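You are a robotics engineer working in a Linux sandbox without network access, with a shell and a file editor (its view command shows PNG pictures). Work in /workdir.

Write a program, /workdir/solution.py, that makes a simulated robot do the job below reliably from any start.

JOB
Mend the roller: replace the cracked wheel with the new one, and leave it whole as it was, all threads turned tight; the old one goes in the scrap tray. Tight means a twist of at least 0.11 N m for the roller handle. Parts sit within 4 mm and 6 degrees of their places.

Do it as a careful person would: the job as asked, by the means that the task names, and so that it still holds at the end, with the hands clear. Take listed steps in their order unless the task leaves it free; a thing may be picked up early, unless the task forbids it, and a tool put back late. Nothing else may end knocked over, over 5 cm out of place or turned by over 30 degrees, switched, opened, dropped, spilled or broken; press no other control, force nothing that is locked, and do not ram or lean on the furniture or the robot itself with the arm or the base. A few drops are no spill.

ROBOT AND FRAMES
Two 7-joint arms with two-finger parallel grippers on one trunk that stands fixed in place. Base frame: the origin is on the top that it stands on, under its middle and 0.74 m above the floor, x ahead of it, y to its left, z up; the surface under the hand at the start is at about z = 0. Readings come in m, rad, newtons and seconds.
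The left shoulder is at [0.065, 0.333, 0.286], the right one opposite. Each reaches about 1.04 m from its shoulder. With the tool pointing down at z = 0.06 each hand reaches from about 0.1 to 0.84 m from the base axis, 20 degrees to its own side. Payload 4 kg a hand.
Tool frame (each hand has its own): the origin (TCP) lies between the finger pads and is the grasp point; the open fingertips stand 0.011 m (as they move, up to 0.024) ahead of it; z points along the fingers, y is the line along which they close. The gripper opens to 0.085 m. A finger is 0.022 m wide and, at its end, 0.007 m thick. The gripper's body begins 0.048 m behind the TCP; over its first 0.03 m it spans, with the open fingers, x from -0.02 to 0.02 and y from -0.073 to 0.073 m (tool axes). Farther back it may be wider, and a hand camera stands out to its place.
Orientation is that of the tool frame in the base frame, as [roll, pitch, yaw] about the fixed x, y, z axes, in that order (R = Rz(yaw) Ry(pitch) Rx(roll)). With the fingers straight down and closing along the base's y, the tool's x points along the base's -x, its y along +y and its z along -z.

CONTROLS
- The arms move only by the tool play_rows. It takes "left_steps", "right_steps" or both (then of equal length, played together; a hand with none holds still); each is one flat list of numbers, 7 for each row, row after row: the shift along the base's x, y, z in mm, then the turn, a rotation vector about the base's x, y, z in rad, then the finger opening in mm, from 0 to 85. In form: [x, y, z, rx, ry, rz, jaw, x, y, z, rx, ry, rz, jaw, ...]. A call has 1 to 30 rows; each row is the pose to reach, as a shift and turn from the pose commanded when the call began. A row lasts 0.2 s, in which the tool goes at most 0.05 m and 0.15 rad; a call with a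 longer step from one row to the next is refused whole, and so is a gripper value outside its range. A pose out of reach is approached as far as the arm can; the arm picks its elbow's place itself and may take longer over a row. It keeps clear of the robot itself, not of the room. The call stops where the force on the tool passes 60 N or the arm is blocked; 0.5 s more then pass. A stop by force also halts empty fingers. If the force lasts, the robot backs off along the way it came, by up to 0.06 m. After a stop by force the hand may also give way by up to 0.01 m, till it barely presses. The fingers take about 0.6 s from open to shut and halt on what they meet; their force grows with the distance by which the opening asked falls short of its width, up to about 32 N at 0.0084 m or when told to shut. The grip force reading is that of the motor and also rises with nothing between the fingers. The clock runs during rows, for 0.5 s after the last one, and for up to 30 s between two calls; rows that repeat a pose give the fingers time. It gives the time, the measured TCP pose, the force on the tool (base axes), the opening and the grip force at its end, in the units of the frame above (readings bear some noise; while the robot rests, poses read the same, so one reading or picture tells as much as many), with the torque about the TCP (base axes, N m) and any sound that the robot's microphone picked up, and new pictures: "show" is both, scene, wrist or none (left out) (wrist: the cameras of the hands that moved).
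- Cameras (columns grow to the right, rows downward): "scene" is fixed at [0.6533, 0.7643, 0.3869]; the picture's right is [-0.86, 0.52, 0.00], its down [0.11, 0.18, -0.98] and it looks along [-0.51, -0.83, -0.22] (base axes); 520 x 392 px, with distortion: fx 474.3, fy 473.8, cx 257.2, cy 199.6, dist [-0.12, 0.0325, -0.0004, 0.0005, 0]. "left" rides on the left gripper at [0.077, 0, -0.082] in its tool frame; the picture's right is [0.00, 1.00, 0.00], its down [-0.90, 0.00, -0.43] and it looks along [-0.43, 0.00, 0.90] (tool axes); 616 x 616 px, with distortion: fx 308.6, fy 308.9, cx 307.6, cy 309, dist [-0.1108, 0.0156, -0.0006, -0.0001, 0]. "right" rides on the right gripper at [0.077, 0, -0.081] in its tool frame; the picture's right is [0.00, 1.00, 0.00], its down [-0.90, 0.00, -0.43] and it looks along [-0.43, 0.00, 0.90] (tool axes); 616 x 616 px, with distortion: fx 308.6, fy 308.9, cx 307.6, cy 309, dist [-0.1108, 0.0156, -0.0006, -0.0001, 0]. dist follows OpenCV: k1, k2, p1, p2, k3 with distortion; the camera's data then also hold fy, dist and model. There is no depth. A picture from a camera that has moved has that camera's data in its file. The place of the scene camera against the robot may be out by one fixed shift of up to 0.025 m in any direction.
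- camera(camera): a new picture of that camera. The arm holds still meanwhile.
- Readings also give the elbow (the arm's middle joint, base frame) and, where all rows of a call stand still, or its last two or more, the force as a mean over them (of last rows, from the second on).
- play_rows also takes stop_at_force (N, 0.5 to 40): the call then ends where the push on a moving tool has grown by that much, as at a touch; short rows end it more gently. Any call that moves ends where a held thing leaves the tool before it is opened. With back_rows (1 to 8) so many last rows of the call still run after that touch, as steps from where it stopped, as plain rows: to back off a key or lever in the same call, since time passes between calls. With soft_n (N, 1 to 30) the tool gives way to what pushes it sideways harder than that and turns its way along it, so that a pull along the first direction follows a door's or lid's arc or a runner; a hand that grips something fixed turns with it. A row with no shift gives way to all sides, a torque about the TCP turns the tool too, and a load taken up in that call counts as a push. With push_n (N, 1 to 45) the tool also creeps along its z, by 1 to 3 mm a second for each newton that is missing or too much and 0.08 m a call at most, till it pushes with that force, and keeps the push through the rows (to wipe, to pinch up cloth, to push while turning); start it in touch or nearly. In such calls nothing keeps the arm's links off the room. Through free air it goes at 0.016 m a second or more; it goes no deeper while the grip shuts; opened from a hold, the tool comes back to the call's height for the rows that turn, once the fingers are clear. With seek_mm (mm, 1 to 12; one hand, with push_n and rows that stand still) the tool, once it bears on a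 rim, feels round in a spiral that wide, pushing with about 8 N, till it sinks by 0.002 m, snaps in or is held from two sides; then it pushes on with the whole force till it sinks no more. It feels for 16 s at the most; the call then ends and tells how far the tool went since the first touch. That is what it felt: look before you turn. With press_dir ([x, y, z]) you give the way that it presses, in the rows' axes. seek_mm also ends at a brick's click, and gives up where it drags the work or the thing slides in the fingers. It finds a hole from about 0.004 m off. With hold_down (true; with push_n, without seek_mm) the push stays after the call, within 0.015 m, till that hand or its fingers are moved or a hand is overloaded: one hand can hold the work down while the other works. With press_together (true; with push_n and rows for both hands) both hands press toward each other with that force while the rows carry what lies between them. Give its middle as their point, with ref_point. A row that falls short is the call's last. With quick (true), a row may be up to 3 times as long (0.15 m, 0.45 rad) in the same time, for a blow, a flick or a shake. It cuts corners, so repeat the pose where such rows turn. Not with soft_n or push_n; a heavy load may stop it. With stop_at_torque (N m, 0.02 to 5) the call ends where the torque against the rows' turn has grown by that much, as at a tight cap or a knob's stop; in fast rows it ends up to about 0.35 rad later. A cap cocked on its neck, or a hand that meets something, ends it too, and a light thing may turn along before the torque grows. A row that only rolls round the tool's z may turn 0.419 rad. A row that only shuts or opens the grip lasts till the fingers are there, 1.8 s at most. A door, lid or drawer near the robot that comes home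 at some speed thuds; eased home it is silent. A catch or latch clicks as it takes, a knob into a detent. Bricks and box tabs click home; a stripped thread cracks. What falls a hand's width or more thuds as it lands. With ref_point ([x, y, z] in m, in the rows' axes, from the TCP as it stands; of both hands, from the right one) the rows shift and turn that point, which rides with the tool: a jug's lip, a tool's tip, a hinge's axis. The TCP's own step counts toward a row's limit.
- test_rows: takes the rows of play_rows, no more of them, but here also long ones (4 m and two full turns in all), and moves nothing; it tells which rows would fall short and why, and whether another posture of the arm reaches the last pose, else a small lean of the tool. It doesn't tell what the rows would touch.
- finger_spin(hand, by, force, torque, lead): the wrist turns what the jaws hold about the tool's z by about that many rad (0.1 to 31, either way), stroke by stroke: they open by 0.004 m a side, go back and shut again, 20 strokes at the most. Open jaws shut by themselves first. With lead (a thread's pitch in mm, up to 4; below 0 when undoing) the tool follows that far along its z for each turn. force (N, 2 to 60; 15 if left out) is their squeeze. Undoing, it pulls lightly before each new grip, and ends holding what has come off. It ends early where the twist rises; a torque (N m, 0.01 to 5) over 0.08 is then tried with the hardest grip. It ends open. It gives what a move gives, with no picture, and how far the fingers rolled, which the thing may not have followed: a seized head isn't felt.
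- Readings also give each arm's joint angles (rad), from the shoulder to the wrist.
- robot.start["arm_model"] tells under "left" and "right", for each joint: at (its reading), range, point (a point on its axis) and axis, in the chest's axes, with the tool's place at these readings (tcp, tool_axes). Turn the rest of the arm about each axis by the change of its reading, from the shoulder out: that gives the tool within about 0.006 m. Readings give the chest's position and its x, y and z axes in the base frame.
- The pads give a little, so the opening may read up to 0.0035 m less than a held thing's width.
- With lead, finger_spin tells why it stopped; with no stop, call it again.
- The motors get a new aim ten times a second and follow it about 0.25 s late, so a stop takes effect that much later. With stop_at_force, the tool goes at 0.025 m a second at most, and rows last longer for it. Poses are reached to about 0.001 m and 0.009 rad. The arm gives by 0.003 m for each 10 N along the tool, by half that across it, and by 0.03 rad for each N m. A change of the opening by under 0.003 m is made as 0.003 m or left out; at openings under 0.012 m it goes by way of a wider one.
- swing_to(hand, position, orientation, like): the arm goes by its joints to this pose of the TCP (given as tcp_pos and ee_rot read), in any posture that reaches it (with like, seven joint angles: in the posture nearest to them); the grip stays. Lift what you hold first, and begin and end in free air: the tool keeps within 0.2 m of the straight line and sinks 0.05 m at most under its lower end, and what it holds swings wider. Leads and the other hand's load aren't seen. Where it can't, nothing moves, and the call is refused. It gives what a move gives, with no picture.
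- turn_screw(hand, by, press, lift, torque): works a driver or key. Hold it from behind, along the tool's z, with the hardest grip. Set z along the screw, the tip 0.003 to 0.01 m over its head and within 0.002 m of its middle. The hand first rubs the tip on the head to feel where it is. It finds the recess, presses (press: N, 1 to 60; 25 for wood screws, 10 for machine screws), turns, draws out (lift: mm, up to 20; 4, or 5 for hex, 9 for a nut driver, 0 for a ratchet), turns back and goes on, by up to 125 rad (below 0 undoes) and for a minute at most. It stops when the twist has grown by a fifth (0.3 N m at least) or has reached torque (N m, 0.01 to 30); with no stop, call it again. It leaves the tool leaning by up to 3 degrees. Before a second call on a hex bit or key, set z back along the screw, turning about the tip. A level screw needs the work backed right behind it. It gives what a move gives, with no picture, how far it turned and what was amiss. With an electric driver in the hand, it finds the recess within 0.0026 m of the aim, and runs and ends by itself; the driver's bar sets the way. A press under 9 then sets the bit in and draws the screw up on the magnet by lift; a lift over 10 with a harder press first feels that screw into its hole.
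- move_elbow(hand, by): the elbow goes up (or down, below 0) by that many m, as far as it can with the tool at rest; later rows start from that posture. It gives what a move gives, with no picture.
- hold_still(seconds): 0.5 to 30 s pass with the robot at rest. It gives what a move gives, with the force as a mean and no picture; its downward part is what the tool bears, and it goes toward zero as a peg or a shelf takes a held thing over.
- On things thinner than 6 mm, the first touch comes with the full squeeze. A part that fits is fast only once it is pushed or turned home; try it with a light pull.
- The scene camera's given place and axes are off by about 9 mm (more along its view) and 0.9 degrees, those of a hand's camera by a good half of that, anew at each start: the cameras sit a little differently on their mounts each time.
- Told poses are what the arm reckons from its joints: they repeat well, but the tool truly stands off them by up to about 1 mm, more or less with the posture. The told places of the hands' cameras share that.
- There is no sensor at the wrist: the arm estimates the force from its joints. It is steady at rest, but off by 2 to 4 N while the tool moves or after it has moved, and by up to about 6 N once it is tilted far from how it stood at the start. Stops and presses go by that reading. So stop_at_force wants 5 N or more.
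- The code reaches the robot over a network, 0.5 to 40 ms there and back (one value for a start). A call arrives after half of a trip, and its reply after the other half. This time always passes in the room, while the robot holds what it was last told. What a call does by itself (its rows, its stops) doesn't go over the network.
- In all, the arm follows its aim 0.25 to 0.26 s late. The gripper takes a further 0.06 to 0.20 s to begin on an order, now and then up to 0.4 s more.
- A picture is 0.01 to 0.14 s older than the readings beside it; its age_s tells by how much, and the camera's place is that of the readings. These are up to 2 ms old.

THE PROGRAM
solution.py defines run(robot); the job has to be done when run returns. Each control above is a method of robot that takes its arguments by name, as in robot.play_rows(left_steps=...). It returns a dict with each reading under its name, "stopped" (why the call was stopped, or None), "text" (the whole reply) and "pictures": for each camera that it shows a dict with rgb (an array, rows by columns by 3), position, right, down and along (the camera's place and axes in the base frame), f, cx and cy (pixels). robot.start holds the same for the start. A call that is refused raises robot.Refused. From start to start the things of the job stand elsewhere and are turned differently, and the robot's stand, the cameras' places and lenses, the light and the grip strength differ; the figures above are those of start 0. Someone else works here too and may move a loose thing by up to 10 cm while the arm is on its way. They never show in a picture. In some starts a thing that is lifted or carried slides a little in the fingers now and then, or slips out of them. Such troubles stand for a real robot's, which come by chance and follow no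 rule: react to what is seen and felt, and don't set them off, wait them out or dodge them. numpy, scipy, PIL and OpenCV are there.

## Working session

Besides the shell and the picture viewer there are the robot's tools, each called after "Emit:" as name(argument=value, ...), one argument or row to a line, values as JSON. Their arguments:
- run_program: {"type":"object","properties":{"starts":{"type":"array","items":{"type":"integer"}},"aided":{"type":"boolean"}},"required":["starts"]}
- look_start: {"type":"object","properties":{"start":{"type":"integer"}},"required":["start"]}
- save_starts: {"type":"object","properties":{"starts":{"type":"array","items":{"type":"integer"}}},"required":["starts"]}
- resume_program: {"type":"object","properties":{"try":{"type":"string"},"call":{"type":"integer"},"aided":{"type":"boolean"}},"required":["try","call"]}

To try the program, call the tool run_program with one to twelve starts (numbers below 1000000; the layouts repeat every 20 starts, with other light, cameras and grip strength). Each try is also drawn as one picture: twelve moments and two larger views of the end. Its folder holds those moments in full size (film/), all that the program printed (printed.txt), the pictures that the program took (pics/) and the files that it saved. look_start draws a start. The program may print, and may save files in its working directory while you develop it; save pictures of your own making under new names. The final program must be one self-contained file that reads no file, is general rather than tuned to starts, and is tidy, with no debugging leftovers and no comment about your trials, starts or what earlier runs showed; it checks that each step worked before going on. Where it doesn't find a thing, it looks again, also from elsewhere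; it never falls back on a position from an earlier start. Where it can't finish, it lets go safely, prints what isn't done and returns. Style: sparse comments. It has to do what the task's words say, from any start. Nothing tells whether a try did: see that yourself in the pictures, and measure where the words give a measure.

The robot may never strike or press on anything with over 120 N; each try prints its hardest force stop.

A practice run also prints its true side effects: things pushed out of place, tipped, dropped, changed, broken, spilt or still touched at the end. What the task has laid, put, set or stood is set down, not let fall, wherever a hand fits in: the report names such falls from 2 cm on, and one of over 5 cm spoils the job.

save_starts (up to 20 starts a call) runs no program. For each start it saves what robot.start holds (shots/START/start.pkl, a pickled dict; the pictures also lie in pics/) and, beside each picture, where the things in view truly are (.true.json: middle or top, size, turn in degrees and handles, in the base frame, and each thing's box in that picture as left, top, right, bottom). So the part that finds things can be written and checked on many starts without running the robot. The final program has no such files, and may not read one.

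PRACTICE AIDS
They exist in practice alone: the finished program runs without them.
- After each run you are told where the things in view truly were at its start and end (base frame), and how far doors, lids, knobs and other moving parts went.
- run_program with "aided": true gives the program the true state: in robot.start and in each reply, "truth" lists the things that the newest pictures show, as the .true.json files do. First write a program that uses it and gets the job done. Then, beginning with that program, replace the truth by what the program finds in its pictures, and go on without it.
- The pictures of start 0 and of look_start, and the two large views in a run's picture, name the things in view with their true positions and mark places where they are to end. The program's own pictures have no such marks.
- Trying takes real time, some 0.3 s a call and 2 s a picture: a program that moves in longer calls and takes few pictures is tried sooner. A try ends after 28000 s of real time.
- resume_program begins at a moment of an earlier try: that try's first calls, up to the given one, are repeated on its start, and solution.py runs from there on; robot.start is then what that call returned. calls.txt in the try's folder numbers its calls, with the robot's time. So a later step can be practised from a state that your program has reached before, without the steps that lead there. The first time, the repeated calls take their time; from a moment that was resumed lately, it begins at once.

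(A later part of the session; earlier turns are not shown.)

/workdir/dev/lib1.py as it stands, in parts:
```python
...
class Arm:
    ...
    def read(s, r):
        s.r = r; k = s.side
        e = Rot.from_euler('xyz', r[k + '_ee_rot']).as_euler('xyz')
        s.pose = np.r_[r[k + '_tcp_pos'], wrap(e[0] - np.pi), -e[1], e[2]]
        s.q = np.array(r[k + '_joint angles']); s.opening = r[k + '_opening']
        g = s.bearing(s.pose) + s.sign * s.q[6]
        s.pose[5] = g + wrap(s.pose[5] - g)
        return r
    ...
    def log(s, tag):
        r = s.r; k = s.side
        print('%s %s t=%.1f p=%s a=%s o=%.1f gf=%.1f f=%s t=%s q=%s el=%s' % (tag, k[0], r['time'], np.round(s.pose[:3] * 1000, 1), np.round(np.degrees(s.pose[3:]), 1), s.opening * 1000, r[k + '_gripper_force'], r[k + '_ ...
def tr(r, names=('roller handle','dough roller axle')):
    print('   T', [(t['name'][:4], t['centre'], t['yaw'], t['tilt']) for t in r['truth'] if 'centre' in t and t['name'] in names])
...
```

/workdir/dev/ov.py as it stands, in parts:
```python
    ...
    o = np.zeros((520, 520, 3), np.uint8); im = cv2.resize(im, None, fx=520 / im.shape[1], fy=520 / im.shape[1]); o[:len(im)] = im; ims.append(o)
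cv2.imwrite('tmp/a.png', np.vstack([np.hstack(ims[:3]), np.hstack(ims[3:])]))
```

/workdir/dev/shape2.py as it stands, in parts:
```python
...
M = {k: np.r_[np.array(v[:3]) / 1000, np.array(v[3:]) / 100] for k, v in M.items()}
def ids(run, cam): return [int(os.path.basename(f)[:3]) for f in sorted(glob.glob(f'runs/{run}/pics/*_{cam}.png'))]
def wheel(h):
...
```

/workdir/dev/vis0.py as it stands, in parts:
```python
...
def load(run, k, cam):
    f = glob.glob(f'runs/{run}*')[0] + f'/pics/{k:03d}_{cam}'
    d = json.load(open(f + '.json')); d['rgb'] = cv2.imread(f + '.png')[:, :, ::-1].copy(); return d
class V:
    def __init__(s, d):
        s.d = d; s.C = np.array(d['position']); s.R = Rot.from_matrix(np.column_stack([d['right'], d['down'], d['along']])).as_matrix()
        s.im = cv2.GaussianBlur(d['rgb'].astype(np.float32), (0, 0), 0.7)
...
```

View /workdir/tmp/m.png

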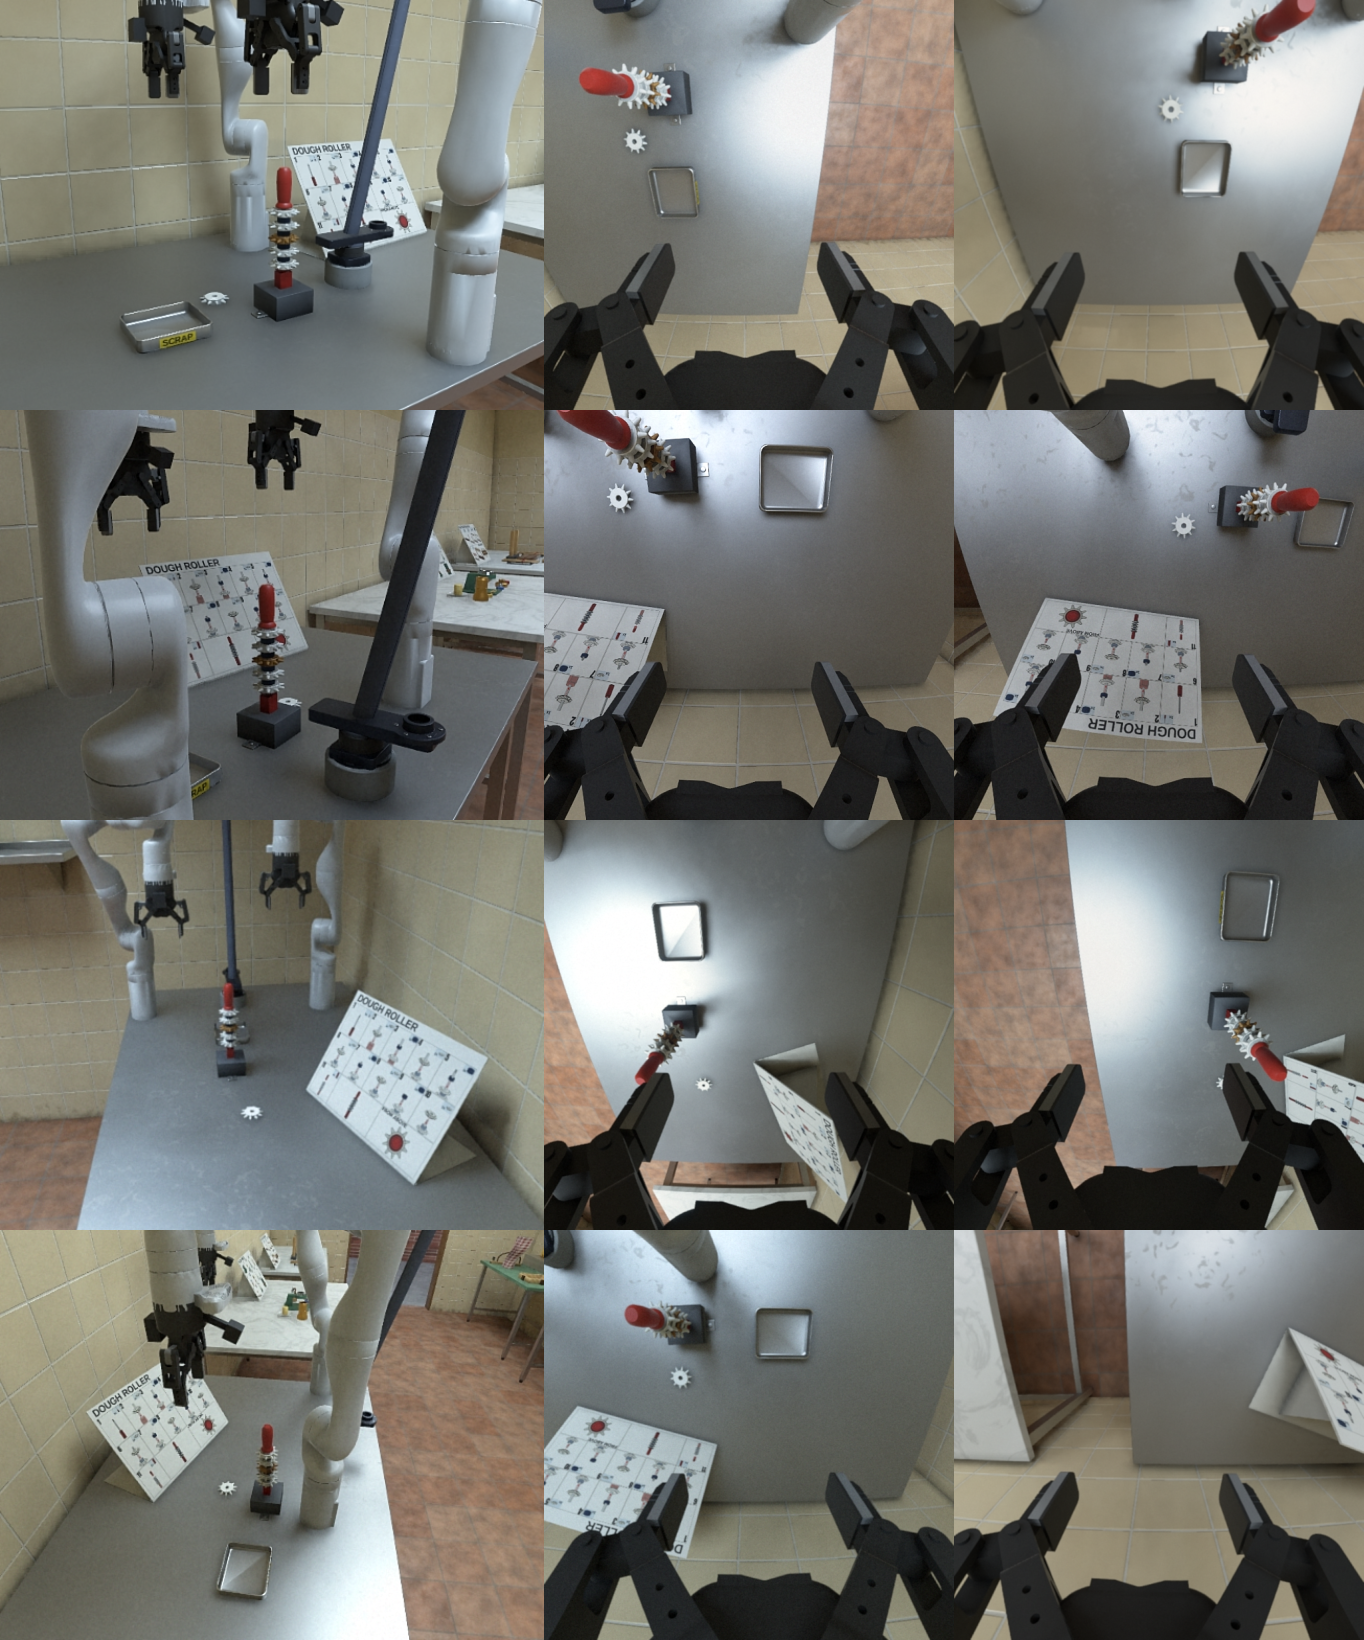

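```bash
cd /workdir; cat > dev/a_vision.py <<'E'
"""Mends the dough roller: handle off, parts off down to the cracked wheel, new wheel on, all back, handle tight."""
import cv2
import numpy as np
from scipy.ndimage import map_coordinates, maximum_filter
from scipy.spatial.transform import Rotation as Rot

rad = np.radians
norm = np.linalg.norm
UP = np.array([0.0, 0.0, 1.0])
SPIKE_STEP = rad(36)
MOUNT_SPREAD = np.array([0.004, 0.004, 0.005, 0.01, 0.01, 0.01])
CELL = 0.002
GRID = np.stack(np.meshgrid(np.arange(-0.2, 1.0, CELL), np.arange(-0.85, 0.85, CELL), indexing='ij'), -1)


def wrap(angle, period=2 * np.pi):
    return (angle + period / 2) % period - period / 2


def about(x=0.0, y=0.0, z=0.0):
    return Rot.from_euler('xyz', [x, y, z]).as_matrix()


def heading(vector):
    return np.arctan2(vector[1], vector[0])


def at(place, z):
    return np.array([place[0], place[1], z])


def apart(a, b):
    return np.hypot(a[0] - b[0], a[1] - b[1])


def lathe(profile, sides=48):
    """Corners, in m, of a round solid given as (radius, height) pairs in mm."""
    a = np.arange(sides) * 2 * np.pi / sides
    return np.concatenate([np.c_[r * np.cos(a), r * np.sin(a), np.full(sides, z)] for r, z in profile]) / 1000


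def disc(radius):
    return lathe([(radius - 0.85, -6), (radius, -5.15), (radius, 5.15), (radius - 0.85, 6)])


class Shape:
    """A kind of part: convex solids about its middle, the colour mix that outlines it, and how it is gripped."""

    def __init__(self, solids, tint, width, jaw, depth):
        self.solids, self.tint, self.width, self.jaw, self.depth = solids, tint, width, jaw, depth
        self.corners = np.concatenate(solids)
        self.half = self.corners[:, 2].max()
        self.radius = self.corners[:, 0].max()


SPIKE = lathe([(3.95, 18), (1.6, 27.45), (0.9, 28.05)], 16)[:, [2, 0, 1]]
WHEEL = Shape([disc(19.1)] + [SPIKE @ about(z=k * SPIKE_STEP).T for k in range(10)], None, 0.0543, 0.070, 0.011)
SPACER = Shape([disc(11.7)], (-1, 0, 1), 0.0228, 0.040, 0.019)
HANDLE = Shape([lathe([(14.5, -35), (14.95, -32), (11.3, -26.9)]),
                lathe([(11.3, -26.9), (12.55, -10), (13.2, 10.3), (12.3, 28.5), (7.75, 35)])], (1, -1, 0), 0.0264, 0.046, 0.021)
SEATS = [0.0902 + 0.01185 * k for k in range(9)]
HANDLE_SEAT = 0.229
STUD_TOP = 0.207
TRAY_SIZE = np.array([0.130, 0.110])
TRAY_RIM, TRAY_FLOOR = 0.025, 0.004


def finger_length(opening):
    return np.interp(opening, [0.025, 0.055, 0.070, 0.085], [0.0248, 0.0205, 0.0165, 0.011])


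class Camera:
    """How a camera truly sits on its mount: a shift and a turn in its own axes."""

    def __init__(self):
        self.mount = np.zeros(6)
        self.calibrated = False


class View:
    def __init__(self, picture, camera):
        self.lens, self.camera = picture, camera
        self.place = np.array(picture['position'], float)
        self.axes = Rot.from_matrix(np.column_stack([picture[k] for k in ('right', 'down', 'along')])).as_matrix()
        self.rgb = cv2.GaussianBlur(picture['rgb'].astype(np.float32), (0, 0), 0.7)
        self.usable = np.pad(np.ones(np.subtract(self.rgb.shape[:2], 6), np.uint8), 3)

    def pixels(self, points, mount=None):
        mount = self.camera.mount if mount is None else mount
        q = (points - self.place - self.axes @ mount[:3]) @ (self.axes @ Rot.from_rotvec(mount[3:]).as_matrix())
        x, y = (np.clip(q[..., k] / np.maximum(q[..., 2], 1e-3), -2.5, 2.5) for k in (0, 1))
        k1, k2, p1, p2, k3 = self.lens['dist']
        r = np.minimum(x * x + y * y, 3.0)
        gain = 1 + r * (k1 + r * (k2 + r * k3))
        u = self.lens['f'] * (x * gain + 2 * p1 * x * y + p2 * (r + 2 * x * x)) + self.lens['cx']
        v = self.lens['fy'] * (y * gain + 2 * p2 * x * y + p1 * (r + 2 * y * y)) + self.lens['cy']
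        return np.where(q[..., 2:] > 1e-3, np.stack([u, v], -1), -1e4)

    def hide(self, points):
        cv2.fillConvexPoly(self.usable, cv2.convexHull(np.round(self.pixels(points)).astype(np.int32)), 0)

    def hide_fingers(self, tcp, axes, opening):
        gap, tip = opening / 2 - 0.0012, finger_length(opening) + 0.0015
        pad = [(0.0125, gap, tip), (0.0125, gap + 0.010, tip), (0.0125, gap, tip - 0.04), (0.016, gap + 0.022, tip - 0.04)]
        link = [(0.016, gap + 0.024, tip - 0.036), (0.021, gap, tip - 0.04), (0.021, 0.005, -0.052), (0.021, 0.075, -0.052)]
        palm = [(0.022, 0.0, -0.044), (0.022, 0.075, -0.044), (0.04, 0.0, -0.065), (0.04, 0.075, -0.065)]
        for side in (1, -1):
            for corners in (pad, link, palm):
                self.hide(tcp + np.concatenate([np.multiply(corners, (x, side, 1)) for x in (1, -1)]) @ axes.T)

    def shows(self, uv):
        return map_coordinates(self.usable, [uv[..., 1], uv[..., 0]], order=0) > 0

    def flat(self, image, z, grid=GRID):
        """The image as laid out on the level plane at z, and where that plane is in sight."""
        uv = self.pixels(np.dstack([grid, np.full(grid.shape[:2], z)])).astype(np.float32)
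        near = norm(grid - self.place[:2], axis=2) < 1.5 * (self.place[2] - z)
        return (cv2.remap(image, uv, None, cv2.INTER_LINEAR, borderMode=cv2.BORDER_REPLICATE),
                near & (cv2.remap(self.usable, uv, None, cv2.INTER_NEAREST) > 0))

    def contrast(self, a, b):
        return (self.rgb[..., a] - self.rgb[..., b]) / (self.rgb[..., a] + self.rgb[..., b] + 10)

    def red(self):
        return (np.minimum(self.contrast(0, 1), self.contrast(0, 2)) > 0.36).astype(np.float32)

    def blue(self):
        return ((self.contrast(2, 0) > 0.18) & (self.rgb[..., 0] < 90)).astype(np.float32)

    def bare(self):
        """Pixels of plain grey table top."""
        level = cv2.GaussianBlur(np.log(self.rgb + 25), (0, 0), 1.3)
        slope = np.hypot(cv2.Sobel(level, -1, 1, 0), cv2.Sobel(level, -1, 0, 1)).max(2) / 8
        warm = cv2.blur(self.contrast(0, 2), (5, 5))
        return ((slope < 0.03) & (warm < 0.1)).astype(np.float32)


def outline(shape, view, centre, turn):
    """Points of the shape, in its own axes, that lie on its outline in the view, with outward normals in the picture."""
    hulls = []
    for solid in shape.solids:
        uv = view.pixels(centre + solid @ turn.T)
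        order = cv2.convexHull(uv.astype(np.float32), returnPoints=False).ravel()
        side = np.roll(uv[order], -1, 0) - uv[order]
        length = norm(side, axis=1) + 1e-9
        hulls.append((solid[order], uv[order], side, length, side[:, ::-1] * (1, -1) / length[:, None]))
    points, normals = [], []
    for k, (corner, start, side, length, normal) in enumerate(hulls):
        run = np.r_[0, np.cumsum(length)]
        along = np.arange(1.0, run[-1], 2.5)
        i = np.searchsorted(run, along) - 1
        share = ((along - run[i]) / length[i])[:, None]
        uv = start[i] + side[i] * share
        keep = np.ones(len(i), bool)
        for _, other, _, _, facing in hulls[:k] + hulls[k + 1:]:
            keep &= (uv @ facing.T - (other * facing).sum(1)).max(1) > 0.5
        points.append((corner[i] * (1 - share) + np.roll(corner, -1, 0)[i] * share)[keep])
        normals.append(normal[i][keep])
    return np.concatenate(points), np.concatenate(normals)


def step_out(shape, view, uv, direction):
    """How much the colour changes over one pixel in the given direction, as it would on leaving the shape."""
    ahead, behind = (cv2.remap(view.rgb, (uv + s * direction).astype(np.float32), None, cv2.INTER_LINEAR,
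                               borderMode=cv2.BORDER_REPLICATE) for s in (0.5, -0.5))
    return norm(behind - ahead, axis=2) / np.sqrt(3) if shape.tint is None else (behind - ahead) @ np.float32(shape.tint)


def best_shift(shape, view, centre, turn, slack):
    points, normals = outline(shape, view, centre, turn)
    if len(points) < 8:
        return 0.0, np.zeros(2)
    every = max(1, len(points) // 90)
    uv, normals = view.pixels(centre + points[::every] @ turn.T), normals[::every, None]
    span = min(45.0, slack * view.lens['f'] / norm(centre - view.place))
    steps = np.linspace(-span, span, 2 * int(span / 1.5 + 1) + 1)
    shifts = np.stack(np.meshgrid(steps, steps), -1).reshape(-1, 2)
    uv = uv[:, None] + shifts
    across = step_out(shape, view, uv, normals) - abs(step_out(shape, view, uv, normals[..., ::-1] * (1, -1)))
    score = (np.clip(across / 6, -0.3, 1) * view.shows(uv)).mean(0)
    return score.max(), shifts[score.argmax()]


def find_edges(shape, view, centre, turn, shift, reach):
    points, normals = outline(shape, view, centre, turn)
    uv = view.pixels(centre + points @ turn.T) + shift
    seen = view.shows(uv)
    if seen.sum() < 8:
        return None
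    points, normals, uv = points[seen], normals[seen], uv[seen]
    offsets = np.arange(-reach - 0.5, reach + 0.6, 0.5)
    step = step_out(shape, view, uv[:, None] + normals[:, None] * offsets[:, None], normals[:, None])
    i = step[:, 1:-1].argmax(1) + 1
    a, b, c = (step[np.arange(len(i)), i + k] for k in (-1, 0, 1))
    offset = offsets[i] + 0.5 * np.clip(0.5 * (a - c) / np.minimum(a - 2 * b + c, -1e-6), -1, 1)
    return view, points, normals, uv + normals * offset[:, None], (b > 3) & (b >= a) & (b >= c), seen.mean()


class Fit:
    """The pose in which a shape's outline lies on the edges of the views.

    It starts from the best of the given turns, within slack of the centre. spread is the doubt about shift and turn,
    in the shape's own axes. quality is the share of the outline that was found.
    """

    def __init__(self, shape, views, centre, turns, spread, slack, calibrate=False):
        self.shape, self.centre, self.quality = shape, np.array(centre, float), 0.0
        trials = [[best_shift(shape, view, self.centre, turn, slack) for view in views] for turn in turns]
        best = int(np.argmax([sum(score for score, _ in trial) for trial in trials]))
        self.turn, self.mount = turns[best], views[0].camera.mount
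        shifts = [shift for _, shift in trials[best]]
        start, weight = (self.centre, self.turn), np.r_[spread, MOUNT_SPREAD if calibrate else []] ** -2.0
        x = np.r_[np.zeros(6), self.mount if calibrate else []]

        def unpack(x):
            return (start[0] + start[1] @ x[:3], start[1] @ Rot.from_rotvec(x[3:6]).as_matrix(),
                    x[6:] if calibrate else None)

        def misses(x):
            centre, turn, mount = unpack(x)
            return np.concatenate([((view.pixels(centre + points @ turn.T, mount) - found) * normals).sum(1)
                                   for view, points, normals, found, _, _ in edges])

        for reach, scales in ((3.5, (20, 6, 2, 1)), (3, (1, 0.7)), (2.5, (0.7, 0.5)), (2.5, (0.5, 0.5))):
            edges = [find_edges(shape, view, self.centre, self.turn, shift, reach) for view, shift in zip(views, shifts)]
            edges = [e for e in edges if e]
            if not edges:
                return
            clear = np.concatenate([e[4] for e in edges])
            for scale in scales:
                miss = misses(x)
                slopes = np.column_stack([(misses(x + 1e-6 * unit) - miss) / 1e-6 for unit in np.eye(len(x))])
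                weighted = slopes.T * (clear / (1 + (miss / scale) ** 2))
                x = x - np.linalg.solve(weighted @ slopes + np.diag(weight), weighted @ miss + weight * x)
            self.centre, self.turn, mount = unpack(x)
            self.mount = mount if calibrate else self.mount
            shifts = [view.pixels(self.centre, self.mount) - view.pixels(self.centre) for view in views]
        found = np.split(clear & (abs(misses(x)) < 1.0), np.cumsum([len(e[1]) for e in edges])[:-1])
        shares = [hit.mean() * min(1.0, e[5] / 0.45) for hit, e in zip(found, edges)]
        self.quality = float(np.sum(shares) / len(views))

    @property
    def yaw(self):
        return heading(self.turn[:, 0])

    @property
    def tilt(self):
        return np.arccos(min(1.0, abs(self.turn[2, 2])))


def peaks(score, least, spacing=0.03):
    tops = np.argwhere((score >= least) & (score == maximum_filter(score, int(2 * spacing / CELL) + 1)))
    kept = []
    for i, j in sorted(tops.tolist(), key=lambda ij: -score[ij[0], ij[1]]):
        if all(apart(GRID[i, j], GRID[other]) > spacing for other in kept):
            kept.append((i, j))
    return kept


def ring(inner, outer, waves=0):
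    span = int(outer / CELL) + 1
    x, y = np.mgrid[-span:span + 1, -span:span + 1] * CELL
    inside = (np.hypot(x, y) >= inner) & (np.hypot(x, y) <= outer)
    return inside * np.exp(1j * waves * np.arctan2(y, x)) / inside.sum()


def mean_over(image, kernel):
    return cv2.filter2D(image.astype(np.float32), -1, kernel.real.astype(np.float32))


def sightings(shape, view):
    """Places on the table where the view shows something like the shape, likeliest first."""
    if shape is WHEEL:
        grey, seen = view.flat(view.rgb.mean(2), 0.007)
        band, star = ring(0.0205, 0.027), ring(0.0205, 0.027, 10)
        star -= star.sum() * band
        swing = np.sqrt(np.maximum(mean_over(grey ** 2, band) - mean_over(grey, band) ** 2, 0))
        score = np.hypot(mean_over(grey, star), mean_over(grey, star * 1j)) / (swing + 3) * (mean_over(seen, band) > 0.7)
        return [GRID[ij] for ij in peaks(score, 0.3)]
    colour, seen = view.flat(view.red() if shape is HANDLE else view.blue(), 0.009 if shape is SPACER else 0.02)
    score = mean_over(colour * seen, ring(0, 0.03 if shape is HANDLE else 0.014)) - mean_over(colour, ring(0.05, 0.06))
    return [GRID[ij] for ij in peaks(score, 0.2 if shape is HANDLE else 0.25)]


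def roller_sightings(views):
    """Places where the views agree on a red handle over a red foot, likeliest first."""
    grid, score = GRID[::2, ::2], 0
    for view in views:
        red = cv2.GaussianBlur(view.red(), (0, 0), 3) if view.lens['f'] < view.rgb.shape[1] * 0.7 else \
            0.5 * cv2.GaussianBlur(cv2.dilate(view.red(), np.ones((15, 25))), (0, 0), 4)
        for z, weight in ((0.205, 1), (0.22, 1), (0.235, 1), (0.25, 1), (0.17, -0.5), (0.29, -0.5)):
            uv = view.pixels(np.dstack([grid, np.full(grid.shape[:2], z)]))
            score = score + weight * map_coordinates(red, [uv[..., 1], uv[..., 0]], order=1)
    score = cv2.resize(cv2.GaussianBlur(score, (0, 0), 1), GRID.shape[1::-1])
    return [GRID[ij] for ij in peaks(score, 1.5, 0.06)]


def find_tray(views, near, within):
    """Middle and yaw of the best match for the tray's rim, or None."""
    low, high = (np.clip(((near[:2] + s * (within + 0.1) - GRID[0, 0]) / CELL).astype(int), 0, None) for s in (-1, 1))
    grid = GRID[low[0]:high[0], low[1]:high[1]]
    slopes = []
    for view in views:
        level, seen = view.flat(np.log(view.rgb.mean(2) + 25), TRAY_RIM - 0.002, grid)
        slopes.append((cv2.Sobel(level, -1, 0, 1) / 8, cv2.Sobel(level, -1, 1, 0) / 8, seen))
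    best = (0.0, None, None)
    offsets = np.moveaxis(np.mgrid[-45:46, -45:46] * CELL, 0, -1)
    for yaw in rad(np.arange(0, 180, 4)):
        axes = about(z=yaw)[:2, :2]
        local, sides = offsets @ axes, []
        for k in (0, 1):
            edge, sight = 0, 0
            for gx, gy, seen in slopes:
                across, along = (abs(gx * axes[0, i] + gy * axes[1, i]) for i in (k, 1 - k))
                edge = edge + cv2.dilate(np.clip((across - 2 * along) / 0.06, 0, 1), np.ones((2, 2))) * seen
                sight = sight + seen
            edge = edge / np.maximum(sight, 1)
            for sign in (1, -1):
                rim, beyond = ((abs(sign * local[..., k] - TRAY_SIZE[k] / 2 - out) < 0.002)
                               & (abs(local[..., 1 - k]) < TRAY_SIZE[1 - k] / 2 - 0.012) for out in (-0.002, 0.018))
                sides.append(mean_over(edge, rim / rim.sum() - 0.5 * beyond / beyond.sum()))
        score = (np.mean(sides, 0) + np.min(sides, 0)) / 2 * (norm(grid - near[:2], axis=2) < within)
        if score.max() > best[0]:
            best = (score.max(), grid[np.unravel_index(score.argmax(), score.shape)], yaw)
    return best
E
cat > dev/t_util.py <<'E'
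import sys, pickle, json, glob, time, os
exec(open('dev/a_vision.py').read())
def truth(s):
    T={}
    for f in glob.glob(f'shots/{s}/pics/*.true.json'):
        for t in json.load(open(f))['things']:
            if 'centre' in t:
                n=t['name']
                if n=='wheel' and t['centre'][2]>0.02: continue
                T[n]=np.array(t['centre'])
    r=T['roller handle']
    if 'scrap tray' not in T: T['scrap tray']=r+[0.02,0.22,0]
    return T
def start_views(s):
    d=pickle.load(open(f'shots/{s}/start.pkl','rb')); V={}
    for k,p in d['pictures'].items():
        v=View(p,Camera())
        if k!='scene': v.hide_fingers(np.array(d[k+'_tcp_pos']),about(*d[k+'_ee_rot']),d[k+'_opening'])
        V[k]=v
    return V
def load(run,k,cam,camera,opening=None):
    f=glob.glob(f'runs/{run}*')[0]+f'/pics/{k:03d}_{cam}'
    d=json.load(open(f+'.json')); d['rgb']=cv2.imread(f+'.png')[:,:,::-1].copy()
    v=View(d,camera)
    Rc=np.column_stack([(0,1,0),(-np.cos(rad(25.5)),0,-np.sin(rad(25.5))),(-np.sin(rad(25.5)),0,np.cos(rad(25.5)))])
    v.tool=v.axes@Rc.T; v.tcp=v.place-v.tool@[0.077,0,-0.0815]
    if opening is not None: v.hide_fingers(v.tcp,v.tool,opening)
    return v
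def ids(run,cam): return [int(os.path.basename(f)[:3]) for f in sorted(glob.glob(glob.glob(f'runs/{run}*')[0]+f'/pics/*_{cam}.png'))]
def sheet(ims,cols,name='tmp/m.png'):
    ims=list(ims)
    while len(ims)%cols: ims.append(np.zeros_like(ims[0]))
    cv2.imwrite(name,np.vstack([np.hstack(ims[i:i+cols]) for i in range(0,len(ims),cols)])[:,:,::-1])
def draw(f,v,size=200,zoom=2):
    pts,_=outline(f.shape,v,f.centre,f.turn); U=v.pixels(f.centre+pts@f.turn.T,f.mount)
    c=np.clip(v.pixels(f.centre,f.mount).astype(int)-size//2,0,616-size)
    im=v.lens['rgb'].copy(); im[v.usable==0]//=2; im[...,1][v.usable==0]+=30
    im=cv2.resize(im[c[1]:c[1]+size,c[0]:c[0]+size],None,fx=zoom,fy=zoom,interpolation=cv2.INTER_CUBIC)
    for u in (U-c+0.5)*zoom-0.5: cv2.circle(im,tuple(np.round(u).astype(int).tolist()),0,(0,255,0),-1)
    cv2.putText(im,'%.2f'%f.quality,(3,14),0,0.5,(255,255,0),1)
    return im
E
cat > dev/t1.py <<'E'
exec(open('dev/t_util.py').read())
ims=[]
for s in range(20):
    V=start_views(s); T=truth(s); t=time.time()
    r=roller_sightings(list(V.values())); t1=time.time()-t
    W=[[int(1000*apart(p,T['wheel'])) for p in sightings(WHEEL,V[k])] for k in ('left','right')]; t=time.time()
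    tr=find_tray([V['left'],V['right']],T['roller handle'],0.35)
    print(s,'roller',[int(1000*apart(p,T['roller handle'])) for p in r],'wheel',W,'tray %.2f %d %d'%(tr[0],1000*apart(tr[1],T['scrap tray']),np.degrees(tr[2])),'%.1f %.1f'%(t1,time.time()-t))
    v=V['left']; im=v.lens['rgb'].copy(); b=v.bare()>0; im[~b]=im[~b]//2+np.uint8([120,0,120]); im[v.usable==0]=im[v.usable==0]//2+np.uint8([0,90,0])
    ims.append(cv2.resize(im,(308,308),interpolation=cv2.INTER_AREA))
sheet(ims,5)
E
python3 dev/t1.py
```

```text
0 roller [3] wheel [[5], []] tray 0.82 6 0 0.5 6.8
1 roller [8] wheel [[8], []] tray 0.83 8 88 0.4 7.2
2 roller [0] wheel [[], []] tray 0.81 7 88 0.5 7.5
3 roller [4] wheel [[11], [6]] tray 0.74 12 88 0.6 6.6
4 roller [8] wheel [[3], []] tray 0.79 8 92 0.4 5.8
5 roller [8] wheel [[5], []] tray 0.64 8 88 0.4 7.0
6 roller [7, 319] wheel [[10], []] tray 0.81 6 0 0.5 6.6
7 roller [2, 357] wheel [[], [3]] tray 0.83 4 0 0.4 5.4
8 roller [4] wheel [[], [1]] tray 0.80 6 0 0.4 5.3
9 roller [5] wheel [[], []] tray 0.91 4 92 0.3 5.6
10 roller [17, 175, 147] wheel [[], []] tray 0.56 20 88 0.4 5.2
11 roller [10] wheel [[4], [3]] tray 0.88 8 88 0.4 5.6
12 roller [94] wheel [[4], []] tray 0.91 4 0 0.4 5.8
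13 roller [3] wheel [[10], []] tray 0.83 0 92 0.4 5.0
14 roller [6] wheel [[], []] tray 0.83 4 0 0.4 5.6
15 roller [4] wheel [[7], []] tray 0.85 7 88 0.4 5.7
16 roller [131, 536, 159] wheel [[2], [12]] tray 0.53 22 92 0.4 5.7
17 roller [2, 337, 542] wheel [[], [7]] tray 0.53 4 88 0.4 6.3
18 roller [10] wheel [[3], [8]] tray 0.75 12 88 0.4 6.0
19 roller [4] wheel [[], []] tray 0.78 10 92 0.4 6.1
```

View /workdir/tmp/m.png

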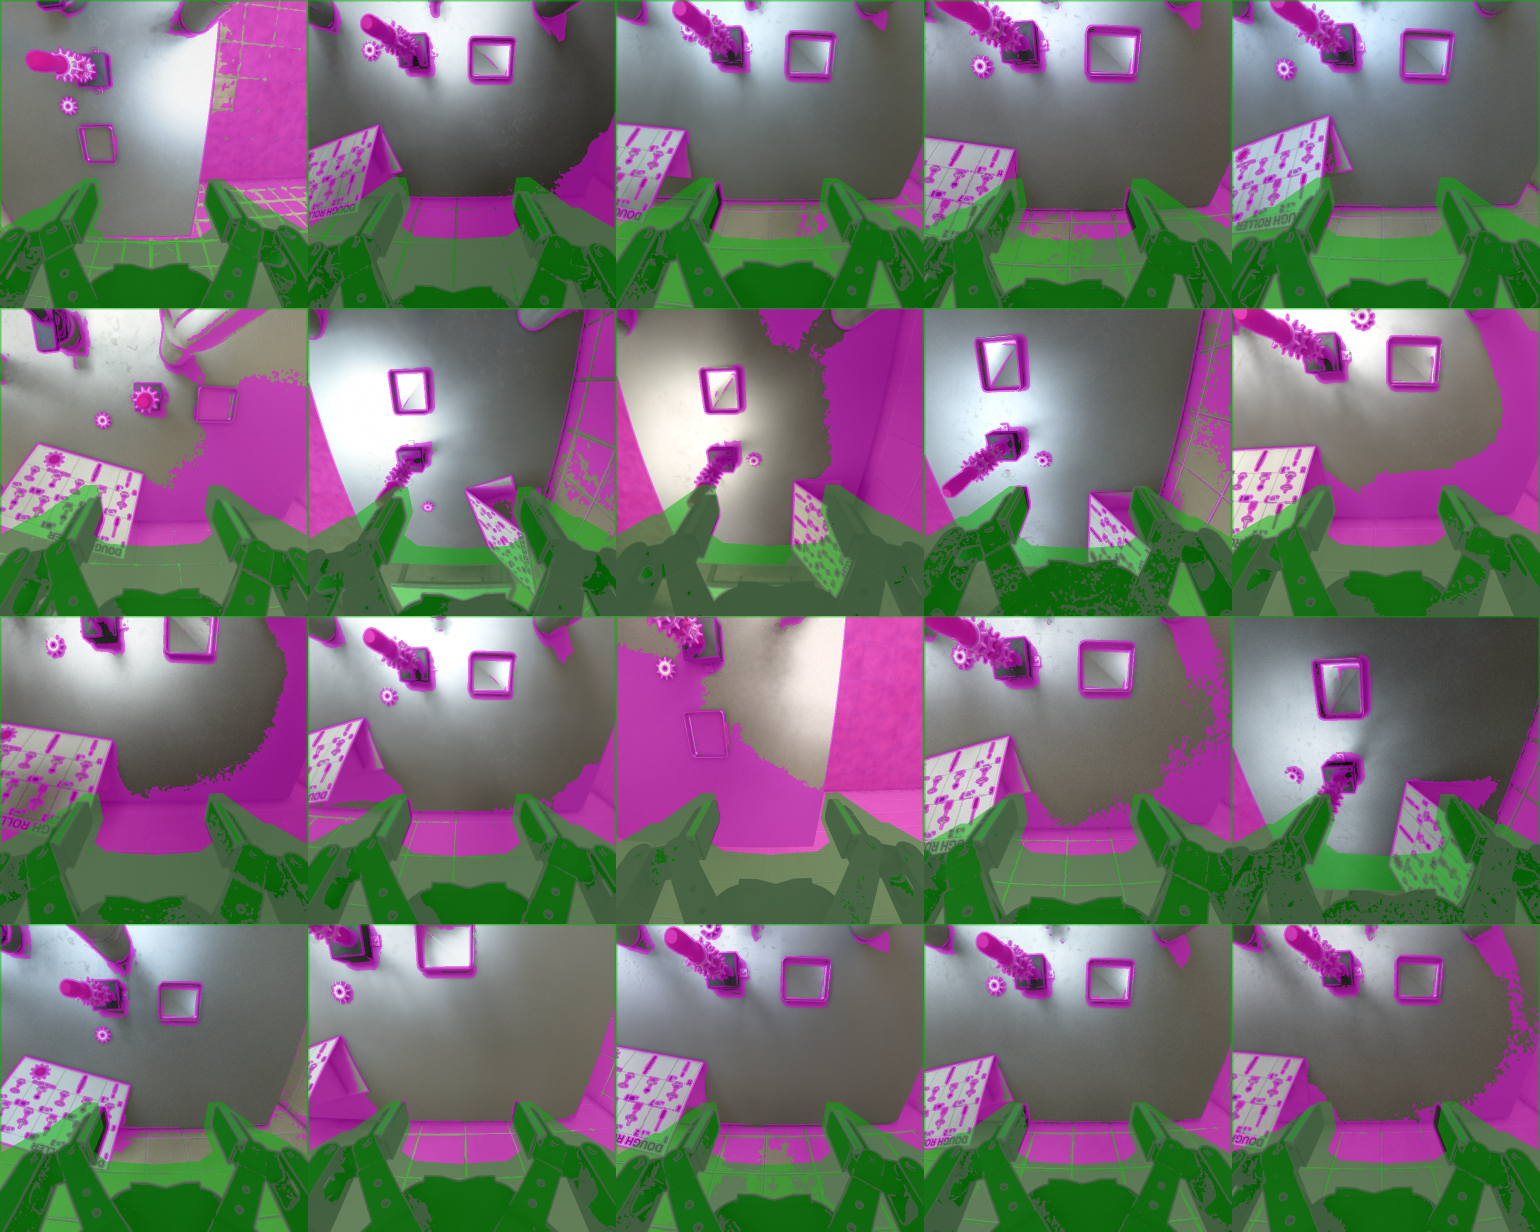

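```bash
cd /workdir; python3 - <<'E'
import re
s=open('dev/a_vision.py').read()
s=s.replace('''    """How a camera truly sits on its mount: a shift and a turn in its own axes."""

    def __init__(self):
        self.mount = np.zeros(6)
        self.calibrated = False
''','''    """A camera's colour balance, and how it truly sits on its mount: a shift and a turn in its own axes."""

    def __init__(self, picture):
        colours = picture['rgb'][::4, ::4].reshape(-1, 3) + 1.0
        tones = colours / colours.mean(1, keepdims=True)
        greyish = (colours.max(1) < 245) & (colours.min(1) > 60) & (np.ptp(tones, axis=1) < 0.3)
        self.balance = np.float32(1 / np.median(tones[greyish], 0) if greyish.any() else np.ones(3))
        self.mount = np.zeros(6)
        self.calibrated = False
''')
s=s.replace("cv2.GaussianBlur(picture['rgb'].astype(np.float32), (0, 0), 0.7)","cv2.GaussianBlur(picture['rgb'] * camera.balance, (0, 0), 0.7)")
s=s.replace("(warm < 0.1)","(warm < 0.11)")
s=s.replace('''        pad = [(0.0125, gap, tip), (0.0125, gap + 0.010, tip), (0.0125, gap, tip - 0.04), (0.016, gap + 0.022, tip - 0.04)]
        link = [(0.016, gap + 0.024, tip - 0.036), (0.021, gap, tip - 0.04), (0.021, 0.005, -0.052), (0.021, 0.075, -0.052)]
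        palm = [(0.022, 0.0, -0.044), (0.022, 0.075, -0.044), (0.04, 0.0, -0.065), (0.04, 0.075, -0.065)]
''','''        pad = [(0.0125, gap, tip), (0.0125, gap + 0.011, tip), (0.0125, gap, tip - 0.04), (0.0125, gap + 0.018, tip - 0.04)]
        link = [(0.019, gap + 0.003, tip - 0.034), (0.019, gap + 0.024, tip - 0.036), (0.02, 0.008, -0.06), (0.02, 0.07, -0.06)]
        palm = [(0.02, 0.0, -0.052), (0.02, 0.05, -0.052), (0.035, 0.0, -0.07), (0.035, 0.07, -0.07)]
''')
open('dev/a_vision.py','w').write(s)
s=open('dev/t_util.py').read()
s=s.replace("View(p,Camera())","View(p,Camera(p))")
s+='''
def cam_of(s,side,m=None):
    c=Camera(pickle.load(open(f'shots/{s}/start.pkl','rb'))['pictures'][side])
    if m is not None: c.mount=np.r_[np.array(m[:3])/1000,np.array(m[3:])/100]
    return c
'''
open('dev/t_util.py','w').write(s)
E
cat > dev/t1.py <<'E'
exec(open('dev/t_util.py').read())
ims=[];W=[]
for s in range(20):
    V=start_views(s); T=truth(s); t=time.time()
    r=roller_sightings(list(V.values()))
    out=[]
    for k in ('left','right'):
        view=V[k]
        grey, seen = view.flat(view.rgb.mean(2), 0.007)
        band, star = ring(0.0205, 0.027), ring(0.0205, 0.027, 10)
        star -= star.sum() * band
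        swing = np.sqrt(np.maximum(mean_over(grey ** 2, band) - mean_over(grey, band) ** 2, 0))
        score = np.hypot(mean_over(grey, star), mean_over(grey, star * 1j)) / (swing + 3) * (mean_over(seen, band) > 0.7)
        near=norm(GRID-T['wheel'][:2],axis=2)<0.02
        out.append('%.2f/%.2f'%(score[near].max(),score[~near].max()))
        i,j=((T['wheel'][:2]-GRID[0,0])/CELL).astype(int)
        W.append(cv2.resize(np.uint8(view.flat(view.rgb,0.007)[0][i-30:i+30,j-30:j+30].clip(0,255)),(150,150),interpolation=cv2.INTER_CUBIC)); cv2.putText(W[-1],'%d %s'%(s,out[-1]),(2,12),0,0.45,(255,255,0))
    print(s,'roller',[int(1000*apart(p,T['roller handle'])) for p in r],out,V['left'].camera.balance.round(2))
    v=V['left']; im=v.lens['rgb'].copy(); b=v.bare()>0; im[~b]=im[~b]//2+np.uint8([120,0,120]); im[v.usable==0]=im[v.usable==0]//2+np.uint8([0,90,0])
    ims.append(cv2.resize(im,(300,300),interpolation=cv2.INTER_AREA))
sheet([ims[i] for i in (0,5,7,9,12,2,6,8,14,16)],5); sheet(W,10,'tmp/a.png')
cv2.imwrite('tmp/m.png',np.vstack([cv2.imread('tmp/m.png'),cv2.imread('tmp/a.png')]))
E
python3 dev/t1.py
```

```text
0 roller [3] ['0.56/0.24', '0.22/0.19'] [0.99 0.99 1.03]
1 roller [6] ['0.40/0.18', '0.22/0.22'] [1.02 0.99 1.  ]
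2 roller [1] ['0.11/0.20', '0.26/0.22'] [1.01 0.97 1.02]
3 roller [6] ['0.44/0.22', '0.44/0.22'] [0.99 1.   1.01]
4 roller [7] ['0.46/0.21', '0.25/0.22'] [1.05 0.99 0.97]
5 roller [8] ['0.49/0.23', '0.29/0.25'] [0.95 0.97 1.09]
6 roller [7, 319] ['0.34/0.20', '0.10/0.28'] [1.03 0.98 0.99]
7 roller [2, 354] ['0.15/0.16', '0.45/0.27'] [0.95 0.98 1.07]
8 roller [4] ['0.19/0.20', '0.46/0.27'] [1.04 0.99 0.98]
9 roller [4] ['0.26/0.23', '0.29/0.22'] [0.96 0.99 1.05]
10 roller [17, 175, 147] ['0.27/0.18', '0.22/0.23'] [0.99 0.99 1.03]
11 roller [10] ['0.35/0.17', '0.37/0.23'] [0.97 0.98 1.05]
12 roller [94] ['0.52/0.26', '0.24/0.21'] [0.91 1.01 1.1 ]
13 roller [3] ['0.32/0.22', '0.29/0.20'] [0.95 0.99 1.08]
14 roller [6, 111] ['0.22/0.20', '0.27/0.24'] [1.04 0.99 0.97]
15 roller [6] ['0.47/0.20', '0.00/0.18'] [1.03 0.98 1.  ]
16 roller [131, 536, 159] ['0.36/0.20', '0.41/0.25'] [0.96 0.97 1.07]
17 roller [2, 338] ['0.12/0.22', '0.35/0.19'] [0.97 1.   1.04]
18 roller [10] ['0.37/0.23', '0.33/0.18'] [0.99 0.98 1.04]
19 roller [4, 126] ['0.10/0.22', '0.26/0.21'] [0.96 0.99 1.06]
```

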